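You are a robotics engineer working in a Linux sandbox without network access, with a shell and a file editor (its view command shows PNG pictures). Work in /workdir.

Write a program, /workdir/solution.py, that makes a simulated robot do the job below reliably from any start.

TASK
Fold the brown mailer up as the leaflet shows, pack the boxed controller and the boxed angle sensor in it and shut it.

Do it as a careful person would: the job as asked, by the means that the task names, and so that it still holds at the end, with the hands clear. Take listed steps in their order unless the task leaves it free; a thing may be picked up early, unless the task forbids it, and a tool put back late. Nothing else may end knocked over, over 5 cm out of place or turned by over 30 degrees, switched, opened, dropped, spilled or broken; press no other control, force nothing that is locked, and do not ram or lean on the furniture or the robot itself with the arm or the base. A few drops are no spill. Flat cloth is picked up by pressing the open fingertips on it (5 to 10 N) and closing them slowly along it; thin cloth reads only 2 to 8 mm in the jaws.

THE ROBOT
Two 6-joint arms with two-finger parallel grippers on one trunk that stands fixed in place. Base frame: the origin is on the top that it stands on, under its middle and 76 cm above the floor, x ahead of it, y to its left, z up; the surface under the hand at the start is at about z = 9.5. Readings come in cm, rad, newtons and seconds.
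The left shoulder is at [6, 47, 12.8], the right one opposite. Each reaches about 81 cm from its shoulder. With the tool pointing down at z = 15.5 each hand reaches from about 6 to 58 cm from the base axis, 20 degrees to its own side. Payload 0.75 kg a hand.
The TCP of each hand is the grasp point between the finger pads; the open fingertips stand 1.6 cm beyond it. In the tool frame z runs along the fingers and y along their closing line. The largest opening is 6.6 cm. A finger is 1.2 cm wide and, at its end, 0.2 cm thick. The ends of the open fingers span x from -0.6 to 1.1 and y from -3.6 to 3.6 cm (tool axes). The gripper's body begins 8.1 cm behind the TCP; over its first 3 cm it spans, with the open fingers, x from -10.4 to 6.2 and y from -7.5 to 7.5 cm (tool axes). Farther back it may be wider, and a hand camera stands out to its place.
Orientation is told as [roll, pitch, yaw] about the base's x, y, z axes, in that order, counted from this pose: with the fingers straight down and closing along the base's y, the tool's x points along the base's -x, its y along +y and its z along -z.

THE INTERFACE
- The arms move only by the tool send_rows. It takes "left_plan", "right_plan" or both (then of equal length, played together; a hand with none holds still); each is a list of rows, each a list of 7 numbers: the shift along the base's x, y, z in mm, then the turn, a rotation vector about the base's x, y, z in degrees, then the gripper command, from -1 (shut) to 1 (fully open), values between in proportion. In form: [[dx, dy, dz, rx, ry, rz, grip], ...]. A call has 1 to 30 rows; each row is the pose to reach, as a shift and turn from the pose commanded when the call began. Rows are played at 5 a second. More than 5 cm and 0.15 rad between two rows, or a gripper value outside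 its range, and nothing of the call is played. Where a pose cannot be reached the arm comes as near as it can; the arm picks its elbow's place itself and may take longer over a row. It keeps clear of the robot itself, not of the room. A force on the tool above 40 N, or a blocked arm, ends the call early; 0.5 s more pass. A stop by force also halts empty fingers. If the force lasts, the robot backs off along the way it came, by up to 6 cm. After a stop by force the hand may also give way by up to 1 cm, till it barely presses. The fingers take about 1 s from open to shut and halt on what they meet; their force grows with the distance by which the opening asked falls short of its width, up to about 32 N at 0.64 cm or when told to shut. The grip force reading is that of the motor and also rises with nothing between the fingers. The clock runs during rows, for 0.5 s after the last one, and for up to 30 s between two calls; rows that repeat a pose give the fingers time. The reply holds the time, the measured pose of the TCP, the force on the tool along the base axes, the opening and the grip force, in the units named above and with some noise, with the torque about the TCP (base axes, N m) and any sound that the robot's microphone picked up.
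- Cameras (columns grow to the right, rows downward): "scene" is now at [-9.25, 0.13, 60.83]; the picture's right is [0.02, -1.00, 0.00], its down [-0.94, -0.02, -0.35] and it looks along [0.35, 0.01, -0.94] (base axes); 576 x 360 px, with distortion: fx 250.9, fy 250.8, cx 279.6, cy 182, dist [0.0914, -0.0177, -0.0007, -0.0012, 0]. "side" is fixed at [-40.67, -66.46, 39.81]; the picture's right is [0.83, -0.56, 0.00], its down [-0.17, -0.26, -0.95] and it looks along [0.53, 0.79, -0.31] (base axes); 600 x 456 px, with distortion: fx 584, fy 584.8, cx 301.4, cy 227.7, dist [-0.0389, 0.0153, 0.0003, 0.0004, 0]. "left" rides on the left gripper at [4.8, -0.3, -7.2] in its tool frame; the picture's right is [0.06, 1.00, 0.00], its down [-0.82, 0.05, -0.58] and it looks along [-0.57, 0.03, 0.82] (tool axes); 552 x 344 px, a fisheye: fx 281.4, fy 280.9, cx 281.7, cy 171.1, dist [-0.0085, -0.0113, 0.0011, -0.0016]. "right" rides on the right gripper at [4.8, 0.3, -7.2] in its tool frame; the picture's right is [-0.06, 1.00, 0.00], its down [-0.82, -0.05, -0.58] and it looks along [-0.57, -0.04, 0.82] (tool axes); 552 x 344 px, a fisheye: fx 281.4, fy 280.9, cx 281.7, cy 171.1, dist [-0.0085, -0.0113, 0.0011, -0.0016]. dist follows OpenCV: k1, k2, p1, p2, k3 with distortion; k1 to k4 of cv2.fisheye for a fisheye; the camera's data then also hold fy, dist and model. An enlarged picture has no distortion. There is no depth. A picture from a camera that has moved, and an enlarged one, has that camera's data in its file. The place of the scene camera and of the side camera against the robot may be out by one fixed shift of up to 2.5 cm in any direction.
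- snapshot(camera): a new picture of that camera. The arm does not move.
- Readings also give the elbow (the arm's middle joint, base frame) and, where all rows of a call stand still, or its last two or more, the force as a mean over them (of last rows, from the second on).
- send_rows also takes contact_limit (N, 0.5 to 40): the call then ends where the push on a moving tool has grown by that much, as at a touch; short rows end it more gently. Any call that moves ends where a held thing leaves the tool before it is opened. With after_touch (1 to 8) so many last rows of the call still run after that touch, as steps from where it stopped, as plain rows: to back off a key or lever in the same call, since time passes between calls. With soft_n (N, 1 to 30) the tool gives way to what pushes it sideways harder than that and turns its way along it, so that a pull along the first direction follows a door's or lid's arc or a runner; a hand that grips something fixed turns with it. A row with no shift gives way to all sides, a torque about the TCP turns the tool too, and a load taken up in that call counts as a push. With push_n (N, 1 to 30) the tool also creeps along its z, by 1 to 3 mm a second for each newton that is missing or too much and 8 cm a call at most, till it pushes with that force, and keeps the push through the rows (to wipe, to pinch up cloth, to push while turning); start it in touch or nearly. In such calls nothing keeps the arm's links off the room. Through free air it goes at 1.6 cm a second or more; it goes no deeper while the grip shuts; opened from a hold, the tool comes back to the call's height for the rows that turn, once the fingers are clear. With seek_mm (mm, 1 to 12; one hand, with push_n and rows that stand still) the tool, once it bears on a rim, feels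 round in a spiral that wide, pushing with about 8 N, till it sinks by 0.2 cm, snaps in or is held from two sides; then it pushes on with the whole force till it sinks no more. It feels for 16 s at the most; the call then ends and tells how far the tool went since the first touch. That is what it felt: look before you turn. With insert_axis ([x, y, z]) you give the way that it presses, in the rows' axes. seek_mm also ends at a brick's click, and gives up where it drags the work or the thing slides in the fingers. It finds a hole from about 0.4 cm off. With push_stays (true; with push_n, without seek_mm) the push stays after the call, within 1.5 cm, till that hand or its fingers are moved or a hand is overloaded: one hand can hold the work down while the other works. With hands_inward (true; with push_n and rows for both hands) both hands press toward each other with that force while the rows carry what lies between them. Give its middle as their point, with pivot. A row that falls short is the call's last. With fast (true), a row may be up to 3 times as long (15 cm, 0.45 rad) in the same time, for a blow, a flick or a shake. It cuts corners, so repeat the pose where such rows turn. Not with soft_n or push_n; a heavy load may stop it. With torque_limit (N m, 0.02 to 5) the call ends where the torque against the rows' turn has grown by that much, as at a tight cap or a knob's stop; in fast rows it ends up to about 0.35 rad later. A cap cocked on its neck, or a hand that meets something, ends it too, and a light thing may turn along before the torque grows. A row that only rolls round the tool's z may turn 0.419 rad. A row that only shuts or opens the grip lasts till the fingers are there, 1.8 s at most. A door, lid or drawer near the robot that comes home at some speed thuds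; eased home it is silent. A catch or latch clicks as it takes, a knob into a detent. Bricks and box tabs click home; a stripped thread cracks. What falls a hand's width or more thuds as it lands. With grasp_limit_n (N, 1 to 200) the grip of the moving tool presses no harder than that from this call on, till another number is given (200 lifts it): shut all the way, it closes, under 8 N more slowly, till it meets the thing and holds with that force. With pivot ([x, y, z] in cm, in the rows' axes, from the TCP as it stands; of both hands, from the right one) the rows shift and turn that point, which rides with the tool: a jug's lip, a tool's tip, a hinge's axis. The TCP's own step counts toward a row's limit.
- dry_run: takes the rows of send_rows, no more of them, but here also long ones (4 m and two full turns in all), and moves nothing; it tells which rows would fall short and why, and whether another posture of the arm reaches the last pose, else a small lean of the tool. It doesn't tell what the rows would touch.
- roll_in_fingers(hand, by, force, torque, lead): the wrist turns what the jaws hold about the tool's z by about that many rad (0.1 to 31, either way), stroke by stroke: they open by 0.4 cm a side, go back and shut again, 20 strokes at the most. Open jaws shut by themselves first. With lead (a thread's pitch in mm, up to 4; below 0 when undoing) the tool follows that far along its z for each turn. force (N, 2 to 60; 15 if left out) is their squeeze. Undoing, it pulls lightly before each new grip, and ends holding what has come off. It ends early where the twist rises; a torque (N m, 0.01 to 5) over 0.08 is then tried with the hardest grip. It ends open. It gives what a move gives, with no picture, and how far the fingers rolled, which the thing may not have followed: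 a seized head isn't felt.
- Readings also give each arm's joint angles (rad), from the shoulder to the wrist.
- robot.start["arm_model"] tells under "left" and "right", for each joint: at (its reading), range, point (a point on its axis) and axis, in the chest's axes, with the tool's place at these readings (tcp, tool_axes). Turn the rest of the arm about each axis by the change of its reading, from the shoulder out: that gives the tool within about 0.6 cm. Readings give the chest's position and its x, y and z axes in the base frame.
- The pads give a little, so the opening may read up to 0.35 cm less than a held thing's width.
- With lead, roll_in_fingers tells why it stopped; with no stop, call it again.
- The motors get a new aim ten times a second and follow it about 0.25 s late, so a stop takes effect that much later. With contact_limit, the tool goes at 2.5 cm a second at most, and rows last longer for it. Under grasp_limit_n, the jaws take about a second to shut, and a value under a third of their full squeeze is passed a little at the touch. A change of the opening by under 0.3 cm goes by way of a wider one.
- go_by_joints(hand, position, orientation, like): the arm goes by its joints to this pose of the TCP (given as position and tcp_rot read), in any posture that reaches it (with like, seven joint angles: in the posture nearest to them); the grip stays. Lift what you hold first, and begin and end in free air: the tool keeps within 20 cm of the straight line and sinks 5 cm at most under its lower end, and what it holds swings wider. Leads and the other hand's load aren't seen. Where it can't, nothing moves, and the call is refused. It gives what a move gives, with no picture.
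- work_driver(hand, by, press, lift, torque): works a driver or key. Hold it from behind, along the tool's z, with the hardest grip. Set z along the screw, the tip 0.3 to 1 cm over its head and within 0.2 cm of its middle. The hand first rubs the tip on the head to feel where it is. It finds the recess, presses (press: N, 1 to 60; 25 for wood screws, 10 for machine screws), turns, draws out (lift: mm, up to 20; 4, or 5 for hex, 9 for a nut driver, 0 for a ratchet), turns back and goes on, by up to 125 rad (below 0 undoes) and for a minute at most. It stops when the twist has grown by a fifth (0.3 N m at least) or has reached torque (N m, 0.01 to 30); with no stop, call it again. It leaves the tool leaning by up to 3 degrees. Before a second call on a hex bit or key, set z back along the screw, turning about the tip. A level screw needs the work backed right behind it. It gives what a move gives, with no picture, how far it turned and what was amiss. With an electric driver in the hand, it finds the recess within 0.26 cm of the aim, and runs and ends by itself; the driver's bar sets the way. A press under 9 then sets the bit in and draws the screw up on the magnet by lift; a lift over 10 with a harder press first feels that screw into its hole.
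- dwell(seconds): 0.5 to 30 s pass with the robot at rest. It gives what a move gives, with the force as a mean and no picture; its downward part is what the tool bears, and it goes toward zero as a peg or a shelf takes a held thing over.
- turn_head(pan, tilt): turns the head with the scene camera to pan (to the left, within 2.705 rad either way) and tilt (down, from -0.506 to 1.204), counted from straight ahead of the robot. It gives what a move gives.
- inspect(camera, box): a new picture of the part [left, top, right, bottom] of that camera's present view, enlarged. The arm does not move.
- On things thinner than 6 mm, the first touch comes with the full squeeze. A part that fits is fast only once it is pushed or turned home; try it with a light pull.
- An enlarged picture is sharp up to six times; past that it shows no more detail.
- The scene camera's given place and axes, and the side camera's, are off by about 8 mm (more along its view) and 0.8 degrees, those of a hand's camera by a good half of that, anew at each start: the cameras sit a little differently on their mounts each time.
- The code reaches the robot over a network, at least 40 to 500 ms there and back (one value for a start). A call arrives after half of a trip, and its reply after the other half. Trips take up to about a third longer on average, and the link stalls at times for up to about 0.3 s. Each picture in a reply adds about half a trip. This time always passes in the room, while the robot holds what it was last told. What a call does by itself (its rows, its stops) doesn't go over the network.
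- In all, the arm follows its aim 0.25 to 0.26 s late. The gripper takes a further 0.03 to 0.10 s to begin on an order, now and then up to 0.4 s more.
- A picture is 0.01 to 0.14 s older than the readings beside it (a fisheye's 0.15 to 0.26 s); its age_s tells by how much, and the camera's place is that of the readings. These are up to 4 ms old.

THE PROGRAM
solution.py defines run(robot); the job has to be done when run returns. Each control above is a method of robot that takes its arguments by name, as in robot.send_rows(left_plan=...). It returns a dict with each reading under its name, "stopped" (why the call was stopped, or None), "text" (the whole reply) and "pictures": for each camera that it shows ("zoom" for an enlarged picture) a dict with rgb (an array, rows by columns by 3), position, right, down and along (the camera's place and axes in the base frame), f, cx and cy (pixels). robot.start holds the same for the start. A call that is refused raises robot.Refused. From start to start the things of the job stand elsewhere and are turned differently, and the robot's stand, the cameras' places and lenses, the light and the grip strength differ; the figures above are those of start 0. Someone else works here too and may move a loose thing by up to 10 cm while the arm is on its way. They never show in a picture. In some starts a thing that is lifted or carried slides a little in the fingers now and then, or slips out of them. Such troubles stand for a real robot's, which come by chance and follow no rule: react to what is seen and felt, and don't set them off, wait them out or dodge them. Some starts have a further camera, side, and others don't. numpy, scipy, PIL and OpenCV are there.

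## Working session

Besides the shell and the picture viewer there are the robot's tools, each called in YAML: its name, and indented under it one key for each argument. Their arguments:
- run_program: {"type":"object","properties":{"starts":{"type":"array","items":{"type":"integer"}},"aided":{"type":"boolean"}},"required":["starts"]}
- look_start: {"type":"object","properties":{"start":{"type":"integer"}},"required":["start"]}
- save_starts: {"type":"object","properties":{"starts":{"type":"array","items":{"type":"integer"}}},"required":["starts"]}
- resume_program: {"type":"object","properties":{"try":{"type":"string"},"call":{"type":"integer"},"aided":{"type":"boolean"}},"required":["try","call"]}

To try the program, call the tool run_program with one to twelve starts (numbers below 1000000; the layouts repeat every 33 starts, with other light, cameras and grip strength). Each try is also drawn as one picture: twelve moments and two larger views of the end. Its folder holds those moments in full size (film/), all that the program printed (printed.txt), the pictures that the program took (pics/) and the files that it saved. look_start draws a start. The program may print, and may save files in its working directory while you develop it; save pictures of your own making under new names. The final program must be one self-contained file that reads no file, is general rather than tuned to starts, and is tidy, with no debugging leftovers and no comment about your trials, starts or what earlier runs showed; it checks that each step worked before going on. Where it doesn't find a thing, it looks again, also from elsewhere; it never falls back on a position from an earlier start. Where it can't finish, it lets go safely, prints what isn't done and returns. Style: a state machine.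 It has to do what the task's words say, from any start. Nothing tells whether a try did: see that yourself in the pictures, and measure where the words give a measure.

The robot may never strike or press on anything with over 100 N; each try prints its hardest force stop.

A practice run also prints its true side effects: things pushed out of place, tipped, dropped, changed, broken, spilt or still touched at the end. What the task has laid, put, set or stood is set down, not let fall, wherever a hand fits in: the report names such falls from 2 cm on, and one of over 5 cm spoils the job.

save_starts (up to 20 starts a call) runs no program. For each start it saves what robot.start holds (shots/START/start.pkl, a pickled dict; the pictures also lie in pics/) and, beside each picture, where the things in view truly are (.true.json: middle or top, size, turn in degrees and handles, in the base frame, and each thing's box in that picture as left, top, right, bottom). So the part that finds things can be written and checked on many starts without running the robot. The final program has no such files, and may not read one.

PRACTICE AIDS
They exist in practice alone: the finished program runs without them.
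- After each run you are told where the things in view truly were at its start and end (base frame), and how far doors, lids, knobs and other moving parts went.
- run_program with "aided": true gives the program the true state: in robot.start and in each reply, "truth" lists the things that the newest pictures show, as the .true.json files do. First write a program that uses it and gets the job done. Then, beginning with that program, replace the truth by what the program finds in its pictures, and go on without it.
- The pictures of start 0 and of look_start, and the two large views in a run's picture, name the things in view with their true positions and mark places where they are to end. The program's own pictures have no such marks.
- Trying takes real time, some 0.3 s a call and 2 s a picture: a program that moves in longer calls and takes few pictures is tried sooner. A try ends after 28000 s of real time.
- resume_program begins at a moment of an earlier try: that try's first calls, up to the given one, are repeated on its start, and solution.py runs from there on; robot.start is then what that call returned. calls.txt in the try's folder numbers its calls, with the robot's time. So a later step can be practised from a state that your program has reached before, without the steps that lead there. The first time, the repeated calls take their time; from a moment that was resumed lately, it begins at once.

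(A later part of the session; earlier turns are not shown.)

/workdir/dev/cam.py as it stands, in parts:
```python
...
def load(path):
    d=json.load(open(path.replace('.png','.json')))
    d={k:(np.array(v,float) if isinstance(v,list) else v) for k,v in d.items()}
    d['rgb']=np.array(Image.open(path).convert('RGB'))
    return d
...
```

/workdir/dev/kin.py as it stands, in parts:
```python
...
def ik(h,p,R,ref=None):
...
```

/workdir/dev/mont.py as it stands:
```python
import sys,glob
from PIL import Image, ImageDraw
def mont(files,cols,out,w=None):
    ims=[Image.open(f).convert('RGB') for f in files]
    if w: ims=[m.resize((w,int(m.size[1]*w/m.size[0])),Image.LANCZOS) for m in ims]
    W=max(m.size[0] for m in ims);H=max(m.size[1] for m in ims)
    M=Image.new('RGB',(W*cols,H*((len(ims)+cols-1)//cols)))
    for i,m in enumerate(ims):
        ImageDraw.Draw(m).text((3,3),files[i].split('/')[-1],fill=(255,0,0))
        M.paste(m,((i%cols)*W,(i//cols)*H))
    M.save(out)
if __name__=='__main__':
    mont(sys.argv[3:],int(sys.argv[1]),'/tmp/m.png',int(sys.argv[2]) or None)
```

run_program:
  starts: [18,6,1,21]
  aided: true

```text
start 18: the program ran to its end; ended at 56 s after 40 calls; force stops 0; side effects: none; picture: runs/020_start18/film.png
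truly, at the start (base frame, cm): brown mailer middle [10.4, 21.0, 0.1], turned -68.0 degrees; boxed controller middle [8.6, -22.5, 1.4], turned -96.0 degrees; brown mailer inside top [10.8, 21.2, 0.3], turned -68.0 degrees; boxed angle sensor middle [-0.1, -21.6, 1.4], turned -96.0 degrees; red battery lead middle [34.3, -5.0, 12.0]; red crocodile clip middle [40.9, -7.8, 20.3], turned -85.0 degrees; lead battery middle [44.3, -8.1, 14.9], turned -85.0 degrees; brown mailer right inner wall middle [17.2, 4.3, 0.1], turned to -0.0 degrees (shut 90.0, open 0.0); red motor switch middle [28.8, -21.0, 11.8], turned to 12.0 degrees (shut -12.0, open 12.0); brown mailer right wall top middle [15.9, 7.3, 0.1], turned to -0.0 degrees (shut 90.0, open 0.0); black switch box middle [28.8, -21.0, 10.5], turned -90.0 degrees; brown mailer right back ear middle [21.4, 14.7, 0.1], turned to 0.0 degrees (shut 90.0, open 0.0); brown mailer right lid wing middle [28.7, 18.1, 0.1], turned to 0.0 degrees (shut 90.0, open 0.0); grey usb cable middle [49.0, -1.1, 4.1]; brown mailer right outer wall middle [14.6, 10.5, 0.1], turned to -0.0 degrees (shut 90.0, open 0.0); black battery lead middle [40.1, -22.7, 13.5]
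truly, at the end (base frame, cm): brown mailer middle [10.4, 21.0, 0.1], turned -68.0 degrees; boxed controller middle [8.6, -22.5, 1.4], turned -96.0 degrees; brown mailer inside top [10.8, 21.2, 0.3], turned -68.0 degrees; boxed angle sensor middle [-0.1, -21.6, 1.4], turned -96.0 degrees; brown mailer right outer wall middle [14.6, 10.5, 0.1], turned to -0.0 degrees (shut 90.0, open 0.0); brown mailer right wall top middle [15.9, 7.3, 0.1], turned to -0.0 degrees (shut 90.0, open 0.0); brown mailer right inner wall middle [17.2, 4.3, 0.1], turned to -0.0 degrees (shut 90.0, open 0.0); brown mailer right back ear middle [21.4, 14.7, 0.1], turned to 0.0 degrees (shut 90.0, open 0.0); brown mailer right front ear middle [6.9, 8.8, 0.1], turned to -0.0 degrees (shut 90.0, open 0.0); brown mailer lid middle [25.1, 27.0, 0.1], turned to -0.0 degrees (shut 90.0, open 0.0); brown mailer back wall middle [17.8, 24.0, 0.1], turned to -0.0 degrees (shut 90.0, open 0.0); brown mailer tuck flap middle [32.1, 29.8, 0.1], turned to -0.0 degrees (shut 90.0, open 0.0); brown mailer right lid wing middle [28.7, 18.1, 0.1], turned to 0.0 degrees (shut 90.0, open 0.0); brown mailer left lid wing middle [21.5, 35.8, 0.1], turned to 0.0 degrees (shut 90.0, open 0.0); brown mailer front wall middle [3.0, 18.0, 0.1], turned to 0.0 degrees (shut 90.0, open 0.0); brown mailer left back ear middle [13.9, 33.3, 0.1], turned to 0.0 degrees (shut 90.0, open 0.0)
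truly, parts that move: brown mailer right inner wall turns from 90 (shut) to 0 (open) degrees: -0 at the start, -0 to -0 on the way, -0 at the end; red motor switch turns from -12 (shut) to 12 (open) degrees: 12 at the start, 12 to 12 on the way, 12 at the end; brown mailer right wall top turns from 90 (shut) to 0 (open) degrees: -0 at the start, -0 to -0 on the way, -0 at the end; brown mailer right back ear turns from 90 (shut) to 0 (open) degrees: 0 at the start, 0 to 0 on the way, 0 at the end; brown mailer right lid wing turns from 90 (shut) to 0 (open) degrees: 0 at the start, 0 to 0 on the way, 0 at the end; brown mailer right outer wall turns from 90 (shut) to 0 (open) degrees: -0 at the start, -0 to -0 on the way, -0 at the end; brown mailer right front ear turns from 90 (shut) to 0 (open) degrees: -0 at the start, -0 to -0 on the way, -0 at the end; brown mailer back wall turns from 90 (shut) to 0 (open) degrees: -0 at the start, -0 to -0 on the way, -0 at the end
TEXT ['right hand out of reach, approached as far as the arm can: row 1 (row 1: the arm is stretched; short by 2.6 cm and 0.0 rad)']
time_s: 3.8
left_position: [18.27, 25.8, 23.52]
left_tcp_rot: [0.021, 0.012, -0.002]
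left_ft_force: [2.2, -3.5, 0.9]
left_torque: [0.07, 0.0, 0.03]
left_grip_width: 6.61
left_finger_force: 0.2
left_joint angles: [1.045, -0.361, 0.0, 1.915, 0.0, 1.613, 1.044]
left_elbow: [3.62, 51.32, 42.92]
right_position: [19.88, -6.08, 17.4]
right_tcp_rot: [-0.015, 0.002, -0.002]
right_ft_force: [2.3, 4.9, 1.0]
right_torque: [-0.07, 0.06, 0.05]
right_grip_width: 6.59
right_finger_force: 0.1
right_joint angles: [1.244, 0.267, 0.0, 1.398, -0.003, 1.492, 1.246]
right_elbow: [10.45, -34.23, 40.3]
chest position: [0.01, 0.0, 12.8]
chest axes: [[1.0, 0.0, 0.0], [0.0, 1.0, 0.0], [0.0, 0.0, 1.0]]
head pan, tilt: [0.166, 1.084]

TEXT ['left hand out of reach, approached as far as the arm can: row 6 (row 6: joint 6 at its end (1 is at the shoulder); short by 0.6 cm and 0.105 rad)']
TEXT ['right hand out of reach, approached as far as the arm can: row 25 (row 25: the arm is stretched; short by 0.7 cm and 0.122 rad)']
TEXT ['right hand out of reach, approached as far as the arm can: row 1 (row 1: the arm is stretched; short by 0.5 cm and 0.0 rad)']

start 6: the program ran to its end; ended at 53 s after 40 calls; force stops 0; side effects: none; picture: runs/020_start6/film.png
truly, at the start (base frame, cm): brown mailer middle [10.2, 20.3, 0.1], turned -81.0 degrees; boxed controller middle [19.2, -19.4, 1.4], turned -35.0 degrees; brown mailer inside top [10.6, 20.3, 0.3], turned -81.0 degrees; boxed angle sensor middle [14.2, -26.6, 1.4], turned -35.0 degrees; red crocodile clip middle [40.9, -7.8, 20.3], turned -85.0 degrees; red battery lead middle [34.3, -5.0, 12.0]; lead battery middle [44.3, -8.1, 14.9], turned -85.0 degrees; mailer leaflet middle [48.7, 32.6, 13.3], turned -86.0 degrees; red motor switch middle [28.8, -21.0, 11.8], turned to 12.0 degrees (shut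 -12.0, open 12.0); black battery lead middle [40.1, -22.7, 13.5]; black switch box middle [28.8, -21.0, 10.5], turned -90.0 degrees; grey usb plug middle [47.6, -19.5, 11.7], turned 75.0 degrees; grey usb cable middle [49.0, -1.1, 4.1]; loose-ended white wire middle [40.4, -27.4, 12.0]; blue controller board middle [46.9, -24.5, 14.4], turned 57.0 degrees; thin red wire middle [42.2, -27.9, 11.8]
truly, at the end (base frame, cm): brown mailer middle [10.2, 20.3, 0.1], turned -81.0 degrees; boxed controller middle [19.2, -19.4, 1.4], turned -35.0 degrees; brown mailer inside top [10.6, 20.3, 0.3], turned -81.0 degrees; boxed angle sensor middle [14.2, -26.6, 1.4], turned -35.0 degrees; brown mailer right outer wall middle [12.0, 9.0, 0.1], turned to -0.0 degrees (shut 90.0, open 0.0); brown mailer right wall top middle [12.5, 5.7, 0.1], turned to -0.0 degrees (shut 90.0, open 0.0); brown mailer right back ear middle [19.5, 11.5, 0.1], turned to 0.0 degrees (shut 90.0, open 0.0); brown mailer right inner wall middle [13.0, 2.4, 0.1], turned to -0.0 degrees (shut 90.0, open 0.0); brown mailer lid middle [25.9, 22.7, 0.1], turned to -0.0 degrees (shut 90.0, open 0.0); brown mailer left lid wing middle [24.5, 32.1, 0.1], turned to 0.0 degrees (shut 90.0, open 0.0); brown mailer back wall middle [18.2, 21.5, 0.1], turned to -0.0 degrees (shut 90.0, open 0.0); brown mailer left back ear middle [16.5, 31.4, 0.1], turned to 0.0 degrees (shut 90.0, open 0.0); brown mailer right front ear middle [4.0, 9.1, 0.1], turned to -0.0 degrees (shut 90.0, open 0.0); brown mailer tuck flap middle [33.3, 23.8, 0.1], turned to -0.0 degrees (shut 90.0, open 0.0); brown mailer right lid wing middle [27.4, 13.3, 0.1], turned to 0.0 degrees (shut 90.0, open 0.0); brown mailer front wall middle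 [2.4, 19.1, 0.1], turned to 0.0 degrees (shut 90.0, open 0.0)
truly, parts that move: red motor switch turns from -12 (shut) to 12 (open) degrees: 12 at the start, 12 to 12 on the way, 12 at the end; brown mailer right inner wall turns from 90 (shut) to 0 (open) degrees: -0 at the start, -0 to -0 on the way, -0 at the end; brown mailer back wall turns from 90 (shut) to 0 (open) degrees: -0 at the start, -0 to -0 on the way, -0 at the end; brown mailer lid turns from 90 (shut) to 0 (open) degrees: -0 at the start, -0 to -0 on the way, -0 at the end; brown mailer right wall top turns from 90 (shut) to 0 (open) degrees: -0 at the start, -0 to -0 on the way, -0 at the end; brown mailer left back ear turns from 90 (shut) to 0 (open) degrees: 0 at the start, 0 to 0 on the way, 0 at the end; brown mailer left lid wing turns from 90 (shut) to 0 (open) degrees: 0 at the start, 0 to 0 on the way, 0 at the end; brown mailer left outer wall turns from 90 (shut) to 0 (open) degrees: -0 at the start, -0 to -0 on the way, -0 at the end
TEXT ['right hand out of reach, approached as far as the arm can: row 2 (row 2: joint 5 at its end (1 is at the shoulder); short by 1.6 cm and 0.0 rad)']
time_s: 4.1
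left_position: [18.24, 25.84, 23.59]
left_tcp_rot: [0.021, 0.009, -0.001]
left_ft_force: [1.7, -3.3, 1.9]
left_torque: [0.09, 0.02, -0.04]
left_grip_width: 6.61
left_finger_force: 0.2
left_joint angles: [1.049, -0.363, 0.0, 1.915, -0.003, 1.614, 1.045]
left_elbow: [3.72, 51.27, 42.95]
right_position: [20.23, -5.96, 23.26]
right_tcp_rot: [-0.019, 0.003, 0.004]
right_ft_force: [1.8, 5.0, 2.4]
right_torque: [-0.1, 0.1, 0.02]
right_grip_width: 6.63
right_finger_force: 0.1
right_joint angles: [1.239, 0.279, 0.0, 1.183, -0.003, 1.698, 1.234]
right_elbow: [10.64, -34.08, 39.87]
chest position: [-0.0, -0.0, 12.81]
chest axes: [[1.0, 0.0, 0.0], [0.0, 1.0, 0.0], [0.0, 0.0, 1.0]]
head pan, tilt: [0.07, 1.164]

TEXT ['left hand out of reach, approached as far as the arm can: row 6 (row 6: joint 6 at its end (1 is at the shoulder); short by 0.5 cm and 0.122 rad)']
TEXT ['right hand out of reach, approached as far as the arm can: row 25 (row 25: the arm is stretched; short by 0.6 cm and 0.105 rad)']
TEXT ['right hand out of reach, approached as far as the arm can: row 1 (row 1: the arm is stretched; short by 0.8 cm and 0.0 rad)']

start 1: the program ran to its end; ended at 50 s after 40 calls; force stops 0; side effects: none; picture: runs/020_start1/film.png
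truly, at the start (base frame, cm): brown mailer middle [8.9, 17.0, 0.1], turned -50.0 degrees; boxed controller middle [19.4, -23.3, 1.4], turned -79.0 degrees; brown mailer inside top [9.2, 17.2, 0.3], turned -50.0 degrees; boxed angle sensor middle [10.9, -24.9, 1.4], turned -79.0 degrees; red crocodile clip middle [40.9, -7.8, 20.3], turned -85.0 degrees; red battery lead middle [34.3, -5.0, 12.0]; lead battery middle [44.3, -8.1, 14.9], turned -85.0 degrees; red motor switch middle [28.8, -21.0, 11.8], turned to 12.0 degrees (shut -12.0, open 12.0); black switch box middle [28.8, -21.0, 10.5], turned -90.0 degrees; black battery lead middle [40.1, -22.7, 13.5]; grey usb plug middle [47.6, -19.5, 11.7], turned 75.0 degrees; loose-ended white wire middle [40.4, -27.4, 12.0]; yellow lamp wire middle [49.4, -21.8, 13.5]; blue controller board middle [46.9, -24.5, 14.4], turned 57.0 degrees; thin red wire middle [42.2, -27.9, 11.8]; short white wire middle [44.5, -29.8, 12.5]
truly, at the end (base frame, cm): brown mailer middle [8.9, 17.0, 0.1], turned -50.0 degrees; boxed controller middle [19.4, -23.3, 1.4], turned -79.0 degrees; brown mailer inside top [9.2, 17.2, 0.3], turned -50.0 degrees; boxed angle sensor middle [10.9, -24.9, 1.4], turned -79.0 degrees; brown mailer right outer wall middle [16.1, 8.2, 0.1], turned to -0.0 degrees (shut 90.0, open 0.0); brown mailer right wall top middle [18.3, 5.6, 0.1], turned to -0.0 degrees (shut 90.0, open 0.0); brown mailer right back ear middle [21.3, 14.2, 0.1], turned to 0.0 degrees (shut 90.0, open 0.0); brown mailer right front ear middle [9.3, 4.2, 0.1], turned to -0.0 degrees (shut 90.0, open 0.0); brown mailer lid middle [21.1, 27.1, 0.1], turned to -0.0 degrees (shut 90.0, open 0.0); brown mailer right inner wall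 middle [20.4, 3.0, 0.1], turned to -0.0 degrees (shut 90.0, open 0.0); brown mailer tuck flap middle [26.9, 31.9, 0.1], turned to -0.0 degrees (shut 90.0, open 0.0); brown mailer right lid wing middle [27.2, 19.7, 0.1], turned to 0.0 degrees (shut 90.0, open 0.0); brown mailer back wall middle [15.1, 22.1, 0.1], turned to -0.0 degrees (shut 90.0, open 0.0); brown mailer front wall middle [2.8, 11.9, 0.1], turned to 0.0 degrees (shut 90.0, open 0.0); brown mailer left lid wing middle [15.0, 34.4, 0.1], turned to 0.0 degrees (shut 90.0, open 0.0); brown mailer left back ear middle [8.5, 29.7, 0.1], turned to 0.0 degrees (shut 90.0, open 0.0)
truly, parts that move: red motor switch turns from -12 (shut) to 12 (open) degrees: 12 at the start, 12 to 12 on the way, 12 at the end; brown mailer right inner wall turns from 90 (shut) to 0 (open) degrees: -0 at the start, -0 to -0 on the way, -0 at the end; brown mailer lid turns from 90 (shut) to 0 (open) degrees: -0 at the start, -0 to -0 on the way, -0 at the end; brown mailer right wall top turns from 90 (shut) to 0 (open) degrees: -0 at the start, -0 to -0 on the way, -0 at the end; brown mailer back wall turns from 90 (shut) to 0 (open) degrees: -0 at the start, -0 to -0 on the way, -0 at the end; brown mailer tuck flap turns from 90 (shut) to 0 (open) degrees: -0 at the start, -0 to -0 on the way, -0 at the end; brown mailer right lid wing turns from 90 (shut) to 0 (open) degrees: 0 at the start, 0 to 0 on the way, 0 at the end; brown mailer left lid wing turns from 90 (shut) to 0 (open) degrees: 0 at the start, 0 to 0 on the way, 0 at the end
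TEXT ['right hand out of reach, approached as far as the arm can: row 3 (row 3: joint 5 at its end (1 is at the shoulder); short by 0.7 cm and 0.0 rad)']
time_s: 3.9
left_position: [18.25, 25.84, 23.6]
left_tcp_rot: [0.02, 0.014, 0.002]
left_ft_force: [1.2, -2.2, 1.5]
left_torque: [0.07, -0.02, 0.03]
left_grip_width: 6.59
left_finger_force: 0.0
left_joint angles: [1.044, -0.363, 0.0, 1.913, 0.003, 1.614, 1.044]
left_elbow: [3.55, 51.09, 43.15]
right_position: [20.23, -5.62, 28.23]
right_tcp_rot: [-0.019, 0.0, -0.002]
right_ft_force: [2.4, 6.0, 3.5]
right_torque: [-0.11, 0.05, 0.01]
right_grip_width: 6.6
right_finger_force: 0.1
right_joint angles: [1.243, 0.337, 0.0, 0.929, -0.007, 1.895, 1.241]
right_elbow: [10.81, -32.37, 39.28]
chest position: [0.0, 0.01, 12.8]
chest axes: [[1.0, 0.0, 0.0], [0.0, 1.0, 0.0], [0.0, 0.0, 1.0]]
head pan, tilt: [0.042, 1.164]

TEXT ['left hand out of reach, approached as far as the arm can: row 6 (row 6: joint 6 at its end (1 is at the shoulder); short by 0.6 cm and 0.105 rad)']
TEXT ['right hand out of reach, approached as far as the arm can: row 25 (row 25: the arm is stretched; short by 0.6 cm and 0.122 rad)']
TEXT ['right hand out of reach, approached as far as the arm can: row 1 (row 1: the arm is stretched; short by 0.7 cm and 0.0 rad)']

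start 21: the program ran to its end; ended at 50 s after 40 calls; force stops 0; side effects: none; picture: runs/020_start21/film.png
truly, at the start (base frame, cm): brown mailer middle [12.3, 13.7, 0.1], turned -84.0 degrees; boxed controller middle [15.9, -24.1, 1.4], turned -155.0 degrees; brown mailer inside top [12.7, 13.8, 0.3], turned -84.0 degrees; boxed angle sensor middle [12.2, -16.2, 1.4], turned -155.0 degrees; red crocodile clip middle [40.9, -7.8, 20.3], turned -85.0 degrees; red motor switch middle [28.8, -21.0, 11.8], turned to 12.0 degrees (shut -12.0, open 12.0); black switch box middle [28.8, -21.0, 10.5], turned -90.0 degrees; black battery lead middle [40.1, -22.7, 13.5]; red battery lead middle [34.3, -5.0, 12.0]; lead battery middle [44.3, -8.1, 14.9], turned -85.0 degrees; loose-ended white wire middle [40.4, -27.4, 12.0]; thin red wire middle [42.2, -27.9, 11.8]; brown mailer tuck flap middle [35.5, 16.4, 0.1], turned to -0.0 degrees (shut 90.0, open 0.0); grey usb plug middle [47.6, -19.5, 11.7], turned 75.0 degrees; mailer leaflet middle [48.9, 30.8, 13.3], turned -89.0 degrees; blue controller board middle [46.9, -24.5, 14.4], turned 57.0 degrees
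truly, at the end (base frame, cm): brown mailer middle [12.3, 13.7, 0.1], turned -84.0 degrees; boxed controller middle [15.9, -24.1, 1.4], turned -155.0 degrees; brown mailer inside top [12.7, 13.8, 0.3], turned -84.0 degrees; boxed angle sensor middle [12.2, -16.2, 1.4], turned -155.0 degrees; brown mailer back wall middle [20.2, 14.6, 0.1], turned to -0.0 degrees (shut 90.0, open 0.0); brown mailer left lid wing middle [27.0, 25.0, 0.1], turned to 0.0 degrees (shut 90.0, open 0.0); brown mailer left back ear middle [18.9, 24.6, 0.1], turned to 0.0 degrees (shut 90.0, open 0.0); brown mailer right outer wall middle [13.5, 2.5, 0.1], turned to -0.0 degrees (shut 90.0, open 0.0); brown mailer right back ear middle [21.2, 4.6, 0.1], turned to 0.0 degrees (shut 90.0, open 0.0); brown mailer front wall middle [4.3, 12.9, 0.1], turned to 0.0 degrees (shut 90.0, open 0.0); brown mailer right wall top middle [13.9, -0.9, 0.1], turned to -0.0 degrees (shut 90.0, open 0.0); brown mailer right front ear middle [5.6, 2.9, 0.1], turned to -0.0 degrees (shut 90.0, open 0.0); brown mailer left outer wall middle [11.0, 25.0, 0.1], turned to -0.0 degrees (shut 90.0, open 0.0); brown mailer lid middle [28.0, 15.5, 0.1], turned to -0.0 degrees (shut 90.0, open 0.0); brown mailer left wall top middle [10.6, 28.4, 0.1], turned to -0.0 degrees (shut 90.0, open 0.0); brown mailer right inner wall middle [14.3, -4.2, 0.1], turned to -0.0 degrees (shut 90.0, open 0.0)
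truly, parts that move: red motor switch turns from -12 (shut) to 12 (open) degrees: 12 at the start, 12 to 12 on the way, 12 at the end; brown mailer tuck flap turns from 90 (shut) to 0 (open) degrees: -0 at the start, -0 to -0 on the way, -0 at the end; yellow pointer turns from 0 (shut) to 140 (open) degrees: 97 at the start, 97 to 97 on the way, 97 at the end; brown mailer left back ear turns from 90 (shut) to 0 (open) degrees: 0 at the start, 0 to 0 on the way, 0 at the end; brown mailer left lid wing turns from 90 (shut) to 0 (open) degrees: 0 at the start, 0 to 0 on the way, 0 at the end; brown mailer right inner wall turns from 90 (shut) to 0 (open) degrees: -0 at the start, -0 to -0 on the way, -0 at the end; brown mailer right wall top turns from 90 (shut) to 0 (open) degrees: -0 at the start, -0 to -0 on the way, -0 at the end; brown mailer left outer wall turns from 90 (shut) to 0 (open) degrees: -0 at the start, -0 to -0 on the way, -0 at the end
time_s: 4.2
left_position: [18.19, 25.87, 23.57]
left_tcp_rot: [0.024, 0.012, 0.004]
left_ft_force: [1.9, -2.5, 1.3]
left_torque: [0.09, 0.02, 0.04]
left_grip_width: 6.62
left_finger_force: 0.1
left_joint angles: [1.049, -0.363, 0.0, 1.915, -0.002, 1.616, 1.051]
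left_elbow: [3.45, 51.09, 42.92]
right_position: [20.02, -6.3, 29.79]
right_tcp_rot: [-0.003, -0.005, 0.0]
right_ft_force: [-1.3, -5.6, -3.3]
right_torque: [-0.13, 0.05, 0.02]
right_grip_width: 6.6
right_finger_force: 0.0
right_joint angles: [1.241, 0.312, 0.0, 0.911, -0.005, 1.922, 1.239]
right_elbow: [10.56, -32.96, 39.19]
chest position: [0.01, 0.01, 12.81]
chest axes: [[1.0, 0.0, 0.0], [0.0, 1.0, 0.0], [0.0, 0.0, 1.0]]
head pan, tilt: [-0.103, 1.138]

TEXT ['left hand out of reach, approached as far as the arm can: row 6 (row 6: joint 6 at its end (1 is at the shoulder); short by 0.6 cm and 0.122 rad)']
TEXT ['right hand out of reach, approached as far as the arm can: row 25 (row 25: the arm is stretched; short by 0.6 cm and 0.122 rad)']
TEXT ['right hand out of reach, approached as far as the arm can: row 1 (row 1: the arm is stretched; short by 0.6 cm and 0.0 rad)']
```

```bash
cd /workdir; cat > /tmp/t.py <<'EOF'
exec(open('/workdir/dev/lib0.py').read()); exec(open('/workdir/dev/kin.py').read())
D={s:pickle.load(open('/workdir/runs/020_start%d/cal.pkl'%s,'rb')) for s in (18,6,1,21)}
for h in ('left','right'):
    rows={s:[r for r in D[s][0] if r[0]==h] for s in D}
    prev=None
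    for i in range(len(rows[18])):
        out=''
        for s in D:
            r=rows[s][i]; q=r[5]; qc=ik(h,*r[3],q)
            if qc is None: continue
            out+=' | '+' '.join('%3d'%round(x) for x in (q-qc)*1000)
        if qc is None: continue
        sg=''.join('+' if x>.004 else '-' if x<-.004 else '0' for x in (qc-prev)) if prev is not None else '      '; prev=qc
        print(h[0],r[1],sg,np.round(qc[[1,2,4]],2),out)
EOF
python3 /tmp/t.py
```

```text
l j        [-0.39  1.92  1.61]  |  -5  25  -2   0   2  -8 |  -1  20   0  -3   4  -5 |  -8  23  -2   3   4  -7 |  -3  25  -2   0   5  -1
l m +-++-+ [-0.45  2.33  1.1 ]  |   5  15  -1  -9  11   6 | -11  18  -8  -2  16 -14 |  -4  18  -5  -3   7   0 |  -9  31  -6  -3   4  -5
l s 0+++-- [-0.41  2.41  0.98]  |   6  -9   2  -7   0   5 |  -4  -2  -6  -3  11   0 |   1  -5   2  -3   0   5 |   1   5  -5  -1   2   5
l s 0---++ [-0.45  2.35  1.08]  |   5  21  14  -3  -7  -2 |  -4  21  15   1  -3  -7 |   1  18  12   1  -3  -2 |  -1  30   8   3  -7  -4
l s --+++- [-0.48  2.37  1.1 ]  |  11  24  -3  -5  -7  10 |   6  18  -2  -4  -2   4 |   2  20  -2  -2  -3   1 |   7  20  -2  -4  -5   6
l s ++---+ [-0.45  2.35  1.08]  |   8  -3  17  -3  -2   5 |  -1   0  12   1   7  -2 |  -2   0  14   3   2  -4 |   5  -7   8  -1  12   5
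l s --++-- [-0.49  2.45  1.03]  |  11  19   1  -7   0  12 |  -1  22  -1  -4   4  -2 |   3  20  -3  -2   2   2 |   1  17  -1  -4   7   2
l s ++---+ [-0.42  2.4   1.  ]  |   5   1  14   1   0   0 |  -2  -1  13   1   7  -4 |  -1  -1  13   3   1  -4 |  -2  -3  13   1   5  -4
l m -+-+-+ [-0.41  2.36  0.84]  |   1  14   8   0   3  -7 |   1  16   4  -2   8 -11 |   4  12   8  -9   7  -2 |  -1  18   6   3   2  -6
l s 0+++-- [-0.36  2.43  0.73]  |   2   0  -4  -8   1   6 |  -1  -2  -5  -4  10   3 |   2   1  -5  -8   8   3 |   2   3  -4  -6   3   6
l s 0---++ [-0.4   2.37  0.82]  |   2  24  14  -1  -5  -1 |  -3  20  14   4   2 -15 |   2  22   9  -3   0  -4 |   4  29   4  -5  -5  10
l s -00++- [-0.4   2.37  0.88]  |   4  19  12  -7  -3   5 |  -3  18  11  -2   3  -6 |   5  19   7  -9  -3   5 |   7  25   2  -9  -1  12
l s +00--+ [-0.4   2.37  0.82]  |  -1  22   7  -1   4  -2 |  -1  15   9   2   4  -8 |  -3  22   4   4   2  -6 |  -1  20   2  -3   9   3
l s --++-- [-0.42  2.46  0.79]  |   6  27  -5  -5  -1   3 |  -3  25  -3   2   6 -13 |   4  25  -3   0   1  -2 |   7  24  -5  -8   4   8
l s ++---+ [-0.37  2.42  0.75]  |  -5  -4  13   0   6  -7 | -15   0  10   7  13 -19 |  -5   2  13   5   2  -9 |   1  -4  10  -4   8   7
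l m ++--+- [-0.19  2.24  1.43]  | -895 -378 393 972 -1016 2452 | -889 -380 388 956 -1012 2427 | -888 -376 391 951 -1018 2478 | -886 -382 395 961 -1014 2464
l s 0++--+ [-0.13  2.3   1.34]  | -889 -380 404 1137 -1065 2227 | -888 -370 401 1135 -1067 2222 | -884 -377 406 1112 -1067 2252 | -895 -375 402 1163 -1058 2189
l s 0--++- [-0.18  2.25  1.41]  | -884 -372 411 964 -1034 2456 | -884 -373 407 980 -1034 2414 | -882 -379 409 961 -1032 2456 | -888 -377 407 973 -1032 2443
l s --+--- [-0.27  2.33  1.39]  | -1014 -313 331 1206 -935 2150 | -1018 -316 323 1213 -930 2138 | -1023 -318 330 1215 -930 2135 | -1028 -314 323 1212 -921 2131
l s ++-+++ [-0.18  2.25  1.41]  | -888 -392 409 971 -1024 2447 | -884 -394 407 971 -1025 2414 | -886 -394 409 962 -1025 2454 | -907 -401 406 992 -1006 2410
l s +-+0-+ [-0.2   2.35  1.36]  | -991 -387 389 1158 -1012 2135 | -991 -378 380 1159 -1009 2129 | -982 -382 387 1138 -1016 2159 | -996 -389 387 1163 -1000 2121
l s -+---- [-0.14  2.29  1.35]  | -888 -387 425 1095 -1063 2278 | -875 -375 415 1069 -1063 2307 | -886 -382 417 1073 -1058 2302 | -898 -380 418 1118 -1053 2243
l m -+-++- [-0.13  2.13  1.62]  | -489 329   8 469  47 3559 | -486 335   3 471  47 3556 | -489 329   4 465  46 3564 | -489 336   1 464  49 3551
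l s 0++0-- [-0.08  2.19  1.52]  | -491 355 -45 467  93 3533 | -488 360 -48 467  91 3529 | -489 356 -45 465  88 3536 | -493 355 -48 464 102 3531
l s 0--0++ [-0.12  2.14  1.61]  | -491 371  -1 470  54 3553 | -488 371  -3 468  52 3548 | -489 366  -3 466  52 3557 | -493 366  -8 466  61 3553
l s -+--+- [-0.11  2.13  1.64]  | -417 358  -8 503  40 3633 | -410 359 -11 501  39 3630 | -415 354  -9 499  37 3637 | -419 354 -15 499  47 3631
l s +-++-+ [-0.12  2.14  1.61]  | -446 345  21 505  26 3565 | -440 336  26 503  26 3560 | -446 342  21 501  24 3570 | -446 342  21 501  33 3564
l s --+--- [-0.13  2.22  1.55]  | -447 352 -23 486  66 3560 | -441 357 -21 486  61 3555 | -445 357 -23 482  61 3564 | -447 362 -28 486  68 3553
l s ++-+-+ [-0.09  2.18  1.54]  | -446 329  16 501  50 3538 | -442 329  15 500  52 3536 | -446 329  13 498  48 3545 | -447 330   9 498  57 3536
r j        [0.24 1.22 1.69]  |  -3  26  18  -2  -8  -1 |  -5  37  -5   0   1  -7 |  -3  37   2   0  -1  -1 |  -3  42  -6   0   8  -1
r m ++++-+ [0.26 1.58 0.96]  |  -4   6  -1  -6  12  -1 |  -2  14 -16  -4  19   4 |  -4   6  -6  -4  12  -3 |  -6  11  -4   1  14  -8
r s 0+++-- [0.29 1.64 0.87]  |  -2   6  -5  -1   8   2 |  -2   4  -1   1   8   3 |  -2   4  -1  -5   4   5 |  -4   8  -7   4  10  -4
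r s 0---++ [0.26 1.59 0.94]  |  -2  30   9   2  -3  -3 |  -2  30   6   0  -1  -1 |  -2  30  14   0  -4  -1 |  -2  32  13   2  -4  -6
r s -+-++- [0.34 1.48 0.99]  |   4   8   8  -1   0   4 |   6  10  12  -5  -3   6 |   4   7  14  -5  -5   4 |   4   5  15  -3  -5   4
r s +-+--+ [0.26 1.59 0.94]  |  -4  46 -10   2   6  -3 |  -2  46  -5   0   1   1 |  -2  42  -3   0   4   1 |  -2  42  -1   0   3  -5
r s ++-0-+ [0.34 1.54 0.92]  |  -1   6  12   2   5  -4 |  -1   8  14   1   1   0 |  -1   9  10  -1   5   0 |   0   9   7  -1   6  -2
r s --++-- [0.28 1.63 0.88]  |   3  40   0   0   5   3 |   1  45  -2  -2   2   3 |   3  42  -2  -5   5   5 |   5  47  -9  -5   9   5
r m --++-- [0.16 1.86 0.42]  |  -1  43  -9  -1  14  -3 |   8  41   0 -15   0  17 |   3  40   0  -3   3  -1 |   3  40  -2  -6   8  10
r s 0+++-- [0.21 1.91 0.35]  |  -1   6  -9 -16   7  15 |   4   4  -4 -18   5  18 |   1   6  -2   1   5  -2 |  -3   9 -15 -13  15  13
r s 0---++ [0.17 1.87 0.41]  |  -1  41   8  -9  -1   7 |   3  38  15  -7  -5   5 |   1  41  12   3  -5  -3 |  -3  45   8  -2   0   4
r s -+--+- [0.24 1.76 0.45]  |   1   6  13  -6  -1   5 |   3   0  20  -4  -2   7 |   3   6  14   3  -4   1 |   5   7  11  -2  -2   8
r s +-++-+ [0.17 1.87 0.41]  |  -1  45 -11  -9   4   7 |   1  38   1  -9   2   9 |  -1  40  -4   0   4   0 |  -1  41  -5  -7   7   7
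r s ++-+-- [0.25 1.82 0.37]  |  -3   4  15  -7   4   5 |  -1   4  17  -9   0  10 |  -1   6  13   0   4   1 |  -5   4  10  -7  12   8
r s --++-- [0.2  1.9  0.36]  |   4  41  -1  -4   0   5 |   8  43  -1 -11  -2  16 |   4  39  -1  -1   3   2 |  -1  39  -2  -4  10   7
r m ++--++ [0.24 1.58 1.16]  | -49 -34 301  72 -684 -1254 | -49 -36 304  74 -689 -1259 | -51 -39 308  72 -694 -1250 | -49 -37 306  74 -692 -1256
r s 0++0-0 [0.27 1.64 1.06]  | -47 -54 273  88 -682 -1264 | -47 -47 266  91 -684 -1271 | -47 -52 273  86 -685 -1264 | -47 -59 271  79 -677 -1258
r s 0--0+0 [0.24 1.59 1.14]  | -47 -33 300  70 -686 -1250 | -47 -31 297  77 -684 -1262 | -47 -36 304  70 -691 -1249 | -46 -34 306  67 -690 -1250
r s -+-++- [0.32 1.47 1.18]  | -45 -77 311 103 -683 -1272 | -42 -70 305 103 -687 -1275 | -44 -74 312  99 -694 -1270 | -44 -72 312  96 -692 -1270
r s +-+--+ [0.24 1.59 1.14]  | -47 -31 280  72 -676 -1250 | -49 -31 280  76 -677 -1259 | -49 -34 286  72 -683 -1250 | -47 -27 281  67 -677 -1250
r s ++-0-+ [0.32 1.54 1.11]  | -46 -62 297  64 -682 -1244 | -46 -62 303  70 -689 -1253 | -46 -64 303  64 -688 -1243 | -44 -59 294  58 -682 -1241
r s --+0-- [0.26 1.63 1.08]  | -44 -20 271  84 -678 -1263 | -44 -22 271  88 -676 -1270 | -44 -20 276  81 -685 -1259 | -42 -11 269  75 -681 -1256
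r m ++-+-- [0.38 1.49 0.68]  | -58 641 -1155   0 1016 -982 | -54 657 -1157  -7 1007 -994 | -58 653 -1200   0 1032 -985 | -56 666 -1207  -1 1037 -973
r s 0+++-- [0.41 1.54 0.59]  | -58 573 -983 -21 935 -985 | -54 584 -1001 -27 940 -995 | -58 580 -997 -20 942 -990 | -56 575 -987 -25 940 -985
r s 0---++ [0.38 1.5  0.66]  | -58 589 -1067  -4 968 -992 | -54 615 -1104 -10 984 -1002 | -56 622 -1137  -4 1001 -994 | -53 601 -1081  -8 973 -988
r s -+-++- [0.46 1.37 0.72]  | -24 593 -1107 -23 995 -948 | -20 567 -1065 -29 973 -960 | -22 607 -1133 -25 1011 -950 | -19 598 -1119 -27 1002 -943
r s +-+--+ [0.38 1.5  0.66]  | -35 465 -765  -6 820 -990 | -30 451 -743 -13 809 -1002 | -33 457 -756 -10 822 -997 | -28 463 -763 -10 822 -983
r s ++-0-+ [0.47 1.43 0.64]  | -36 478 -885  -5 891 -987 | -33 441 -820 -10 859 -1001 | -33 467 -869  -8 887 -990 | -33 469 -872  -8 887 -985
r s --++-- [0.41 1.53 0.61]  | -30 441 -731 -22 809 -985 | -25 421 -696 -29 794 -995 | -28 435 -728 -25 815 -988 | -28 443 -738 -25 820 -978
```

```bash
cd /workdir; ls runs/020_start18/pics/*.png; python3 dev/mont.py 3 600 $(ls runs/020_start18/pics/*{left,right}.png | grep -v 000_ | head -8); cat dev/cam.py
```

```text
runs/020_start18/pics/000_left.png
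runs/020_start18/pics/000_right.png
runs/020_start18/pics/000_scene.png
runs/020_start18/pics/000_side.png
runs/020_start18/pics/014_left.png
runs/020_start18/pics/015_right.png
runs/020_start18/pics/025_left.png
runs/020_start18/pics/026_right.png
runs/020_start18/pics/036_left.png
runs/020_start18/pics/037_right.png
runs/020_start18/pics/047_left.png
runs/020_start18/pics/048_right.png
import numpy as np, json, cv2
from PIL import Image
def load(path):
    d=json.load(open(path.replace('.png','.json')))
    d={k:(np.array(v,float) if isinstance(v,list) else v) for k,v in d.items()}
    d['rgb']=np.array(Image.open(path).convert('RGB'))
    return d
def proj(c,P):
    P=np.asarray(P,float)-c['position']
    x=P@c['right'];y=P@c['down'];z=P@c['along']
    m=c.get('model')
    if m=='fisheye':
        r=np.hypot(x,y)+1e-12; th=np.arctan2(r,z);k=c['dist']
        t=th*(1+k[0]*th**2+k[1]*th**4+k[2]*th**6+k[3]*th**8)
        u=x/r*t;v=y/r*t
    else:
        z=np.where(z>1e-3,z,1e-3);u=x/z;v=y/z
        if m=='radial':
            k=c['dist'];r2=np.minimum(u*u+v*v,3);s=1+k[0]*r2+k[1]*r2**2+k[4]*r2**3
            u,v=u*s+2*k[2]*u*v+k[3]*(r2+2*u*u),v*s+k[2]*(r2+2*v*v)+2*k[3]*u*v
    return np.stack([c['f']*u+c['cx'],c.get('fy',c['f'])*v+c['cy']],-1)
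```

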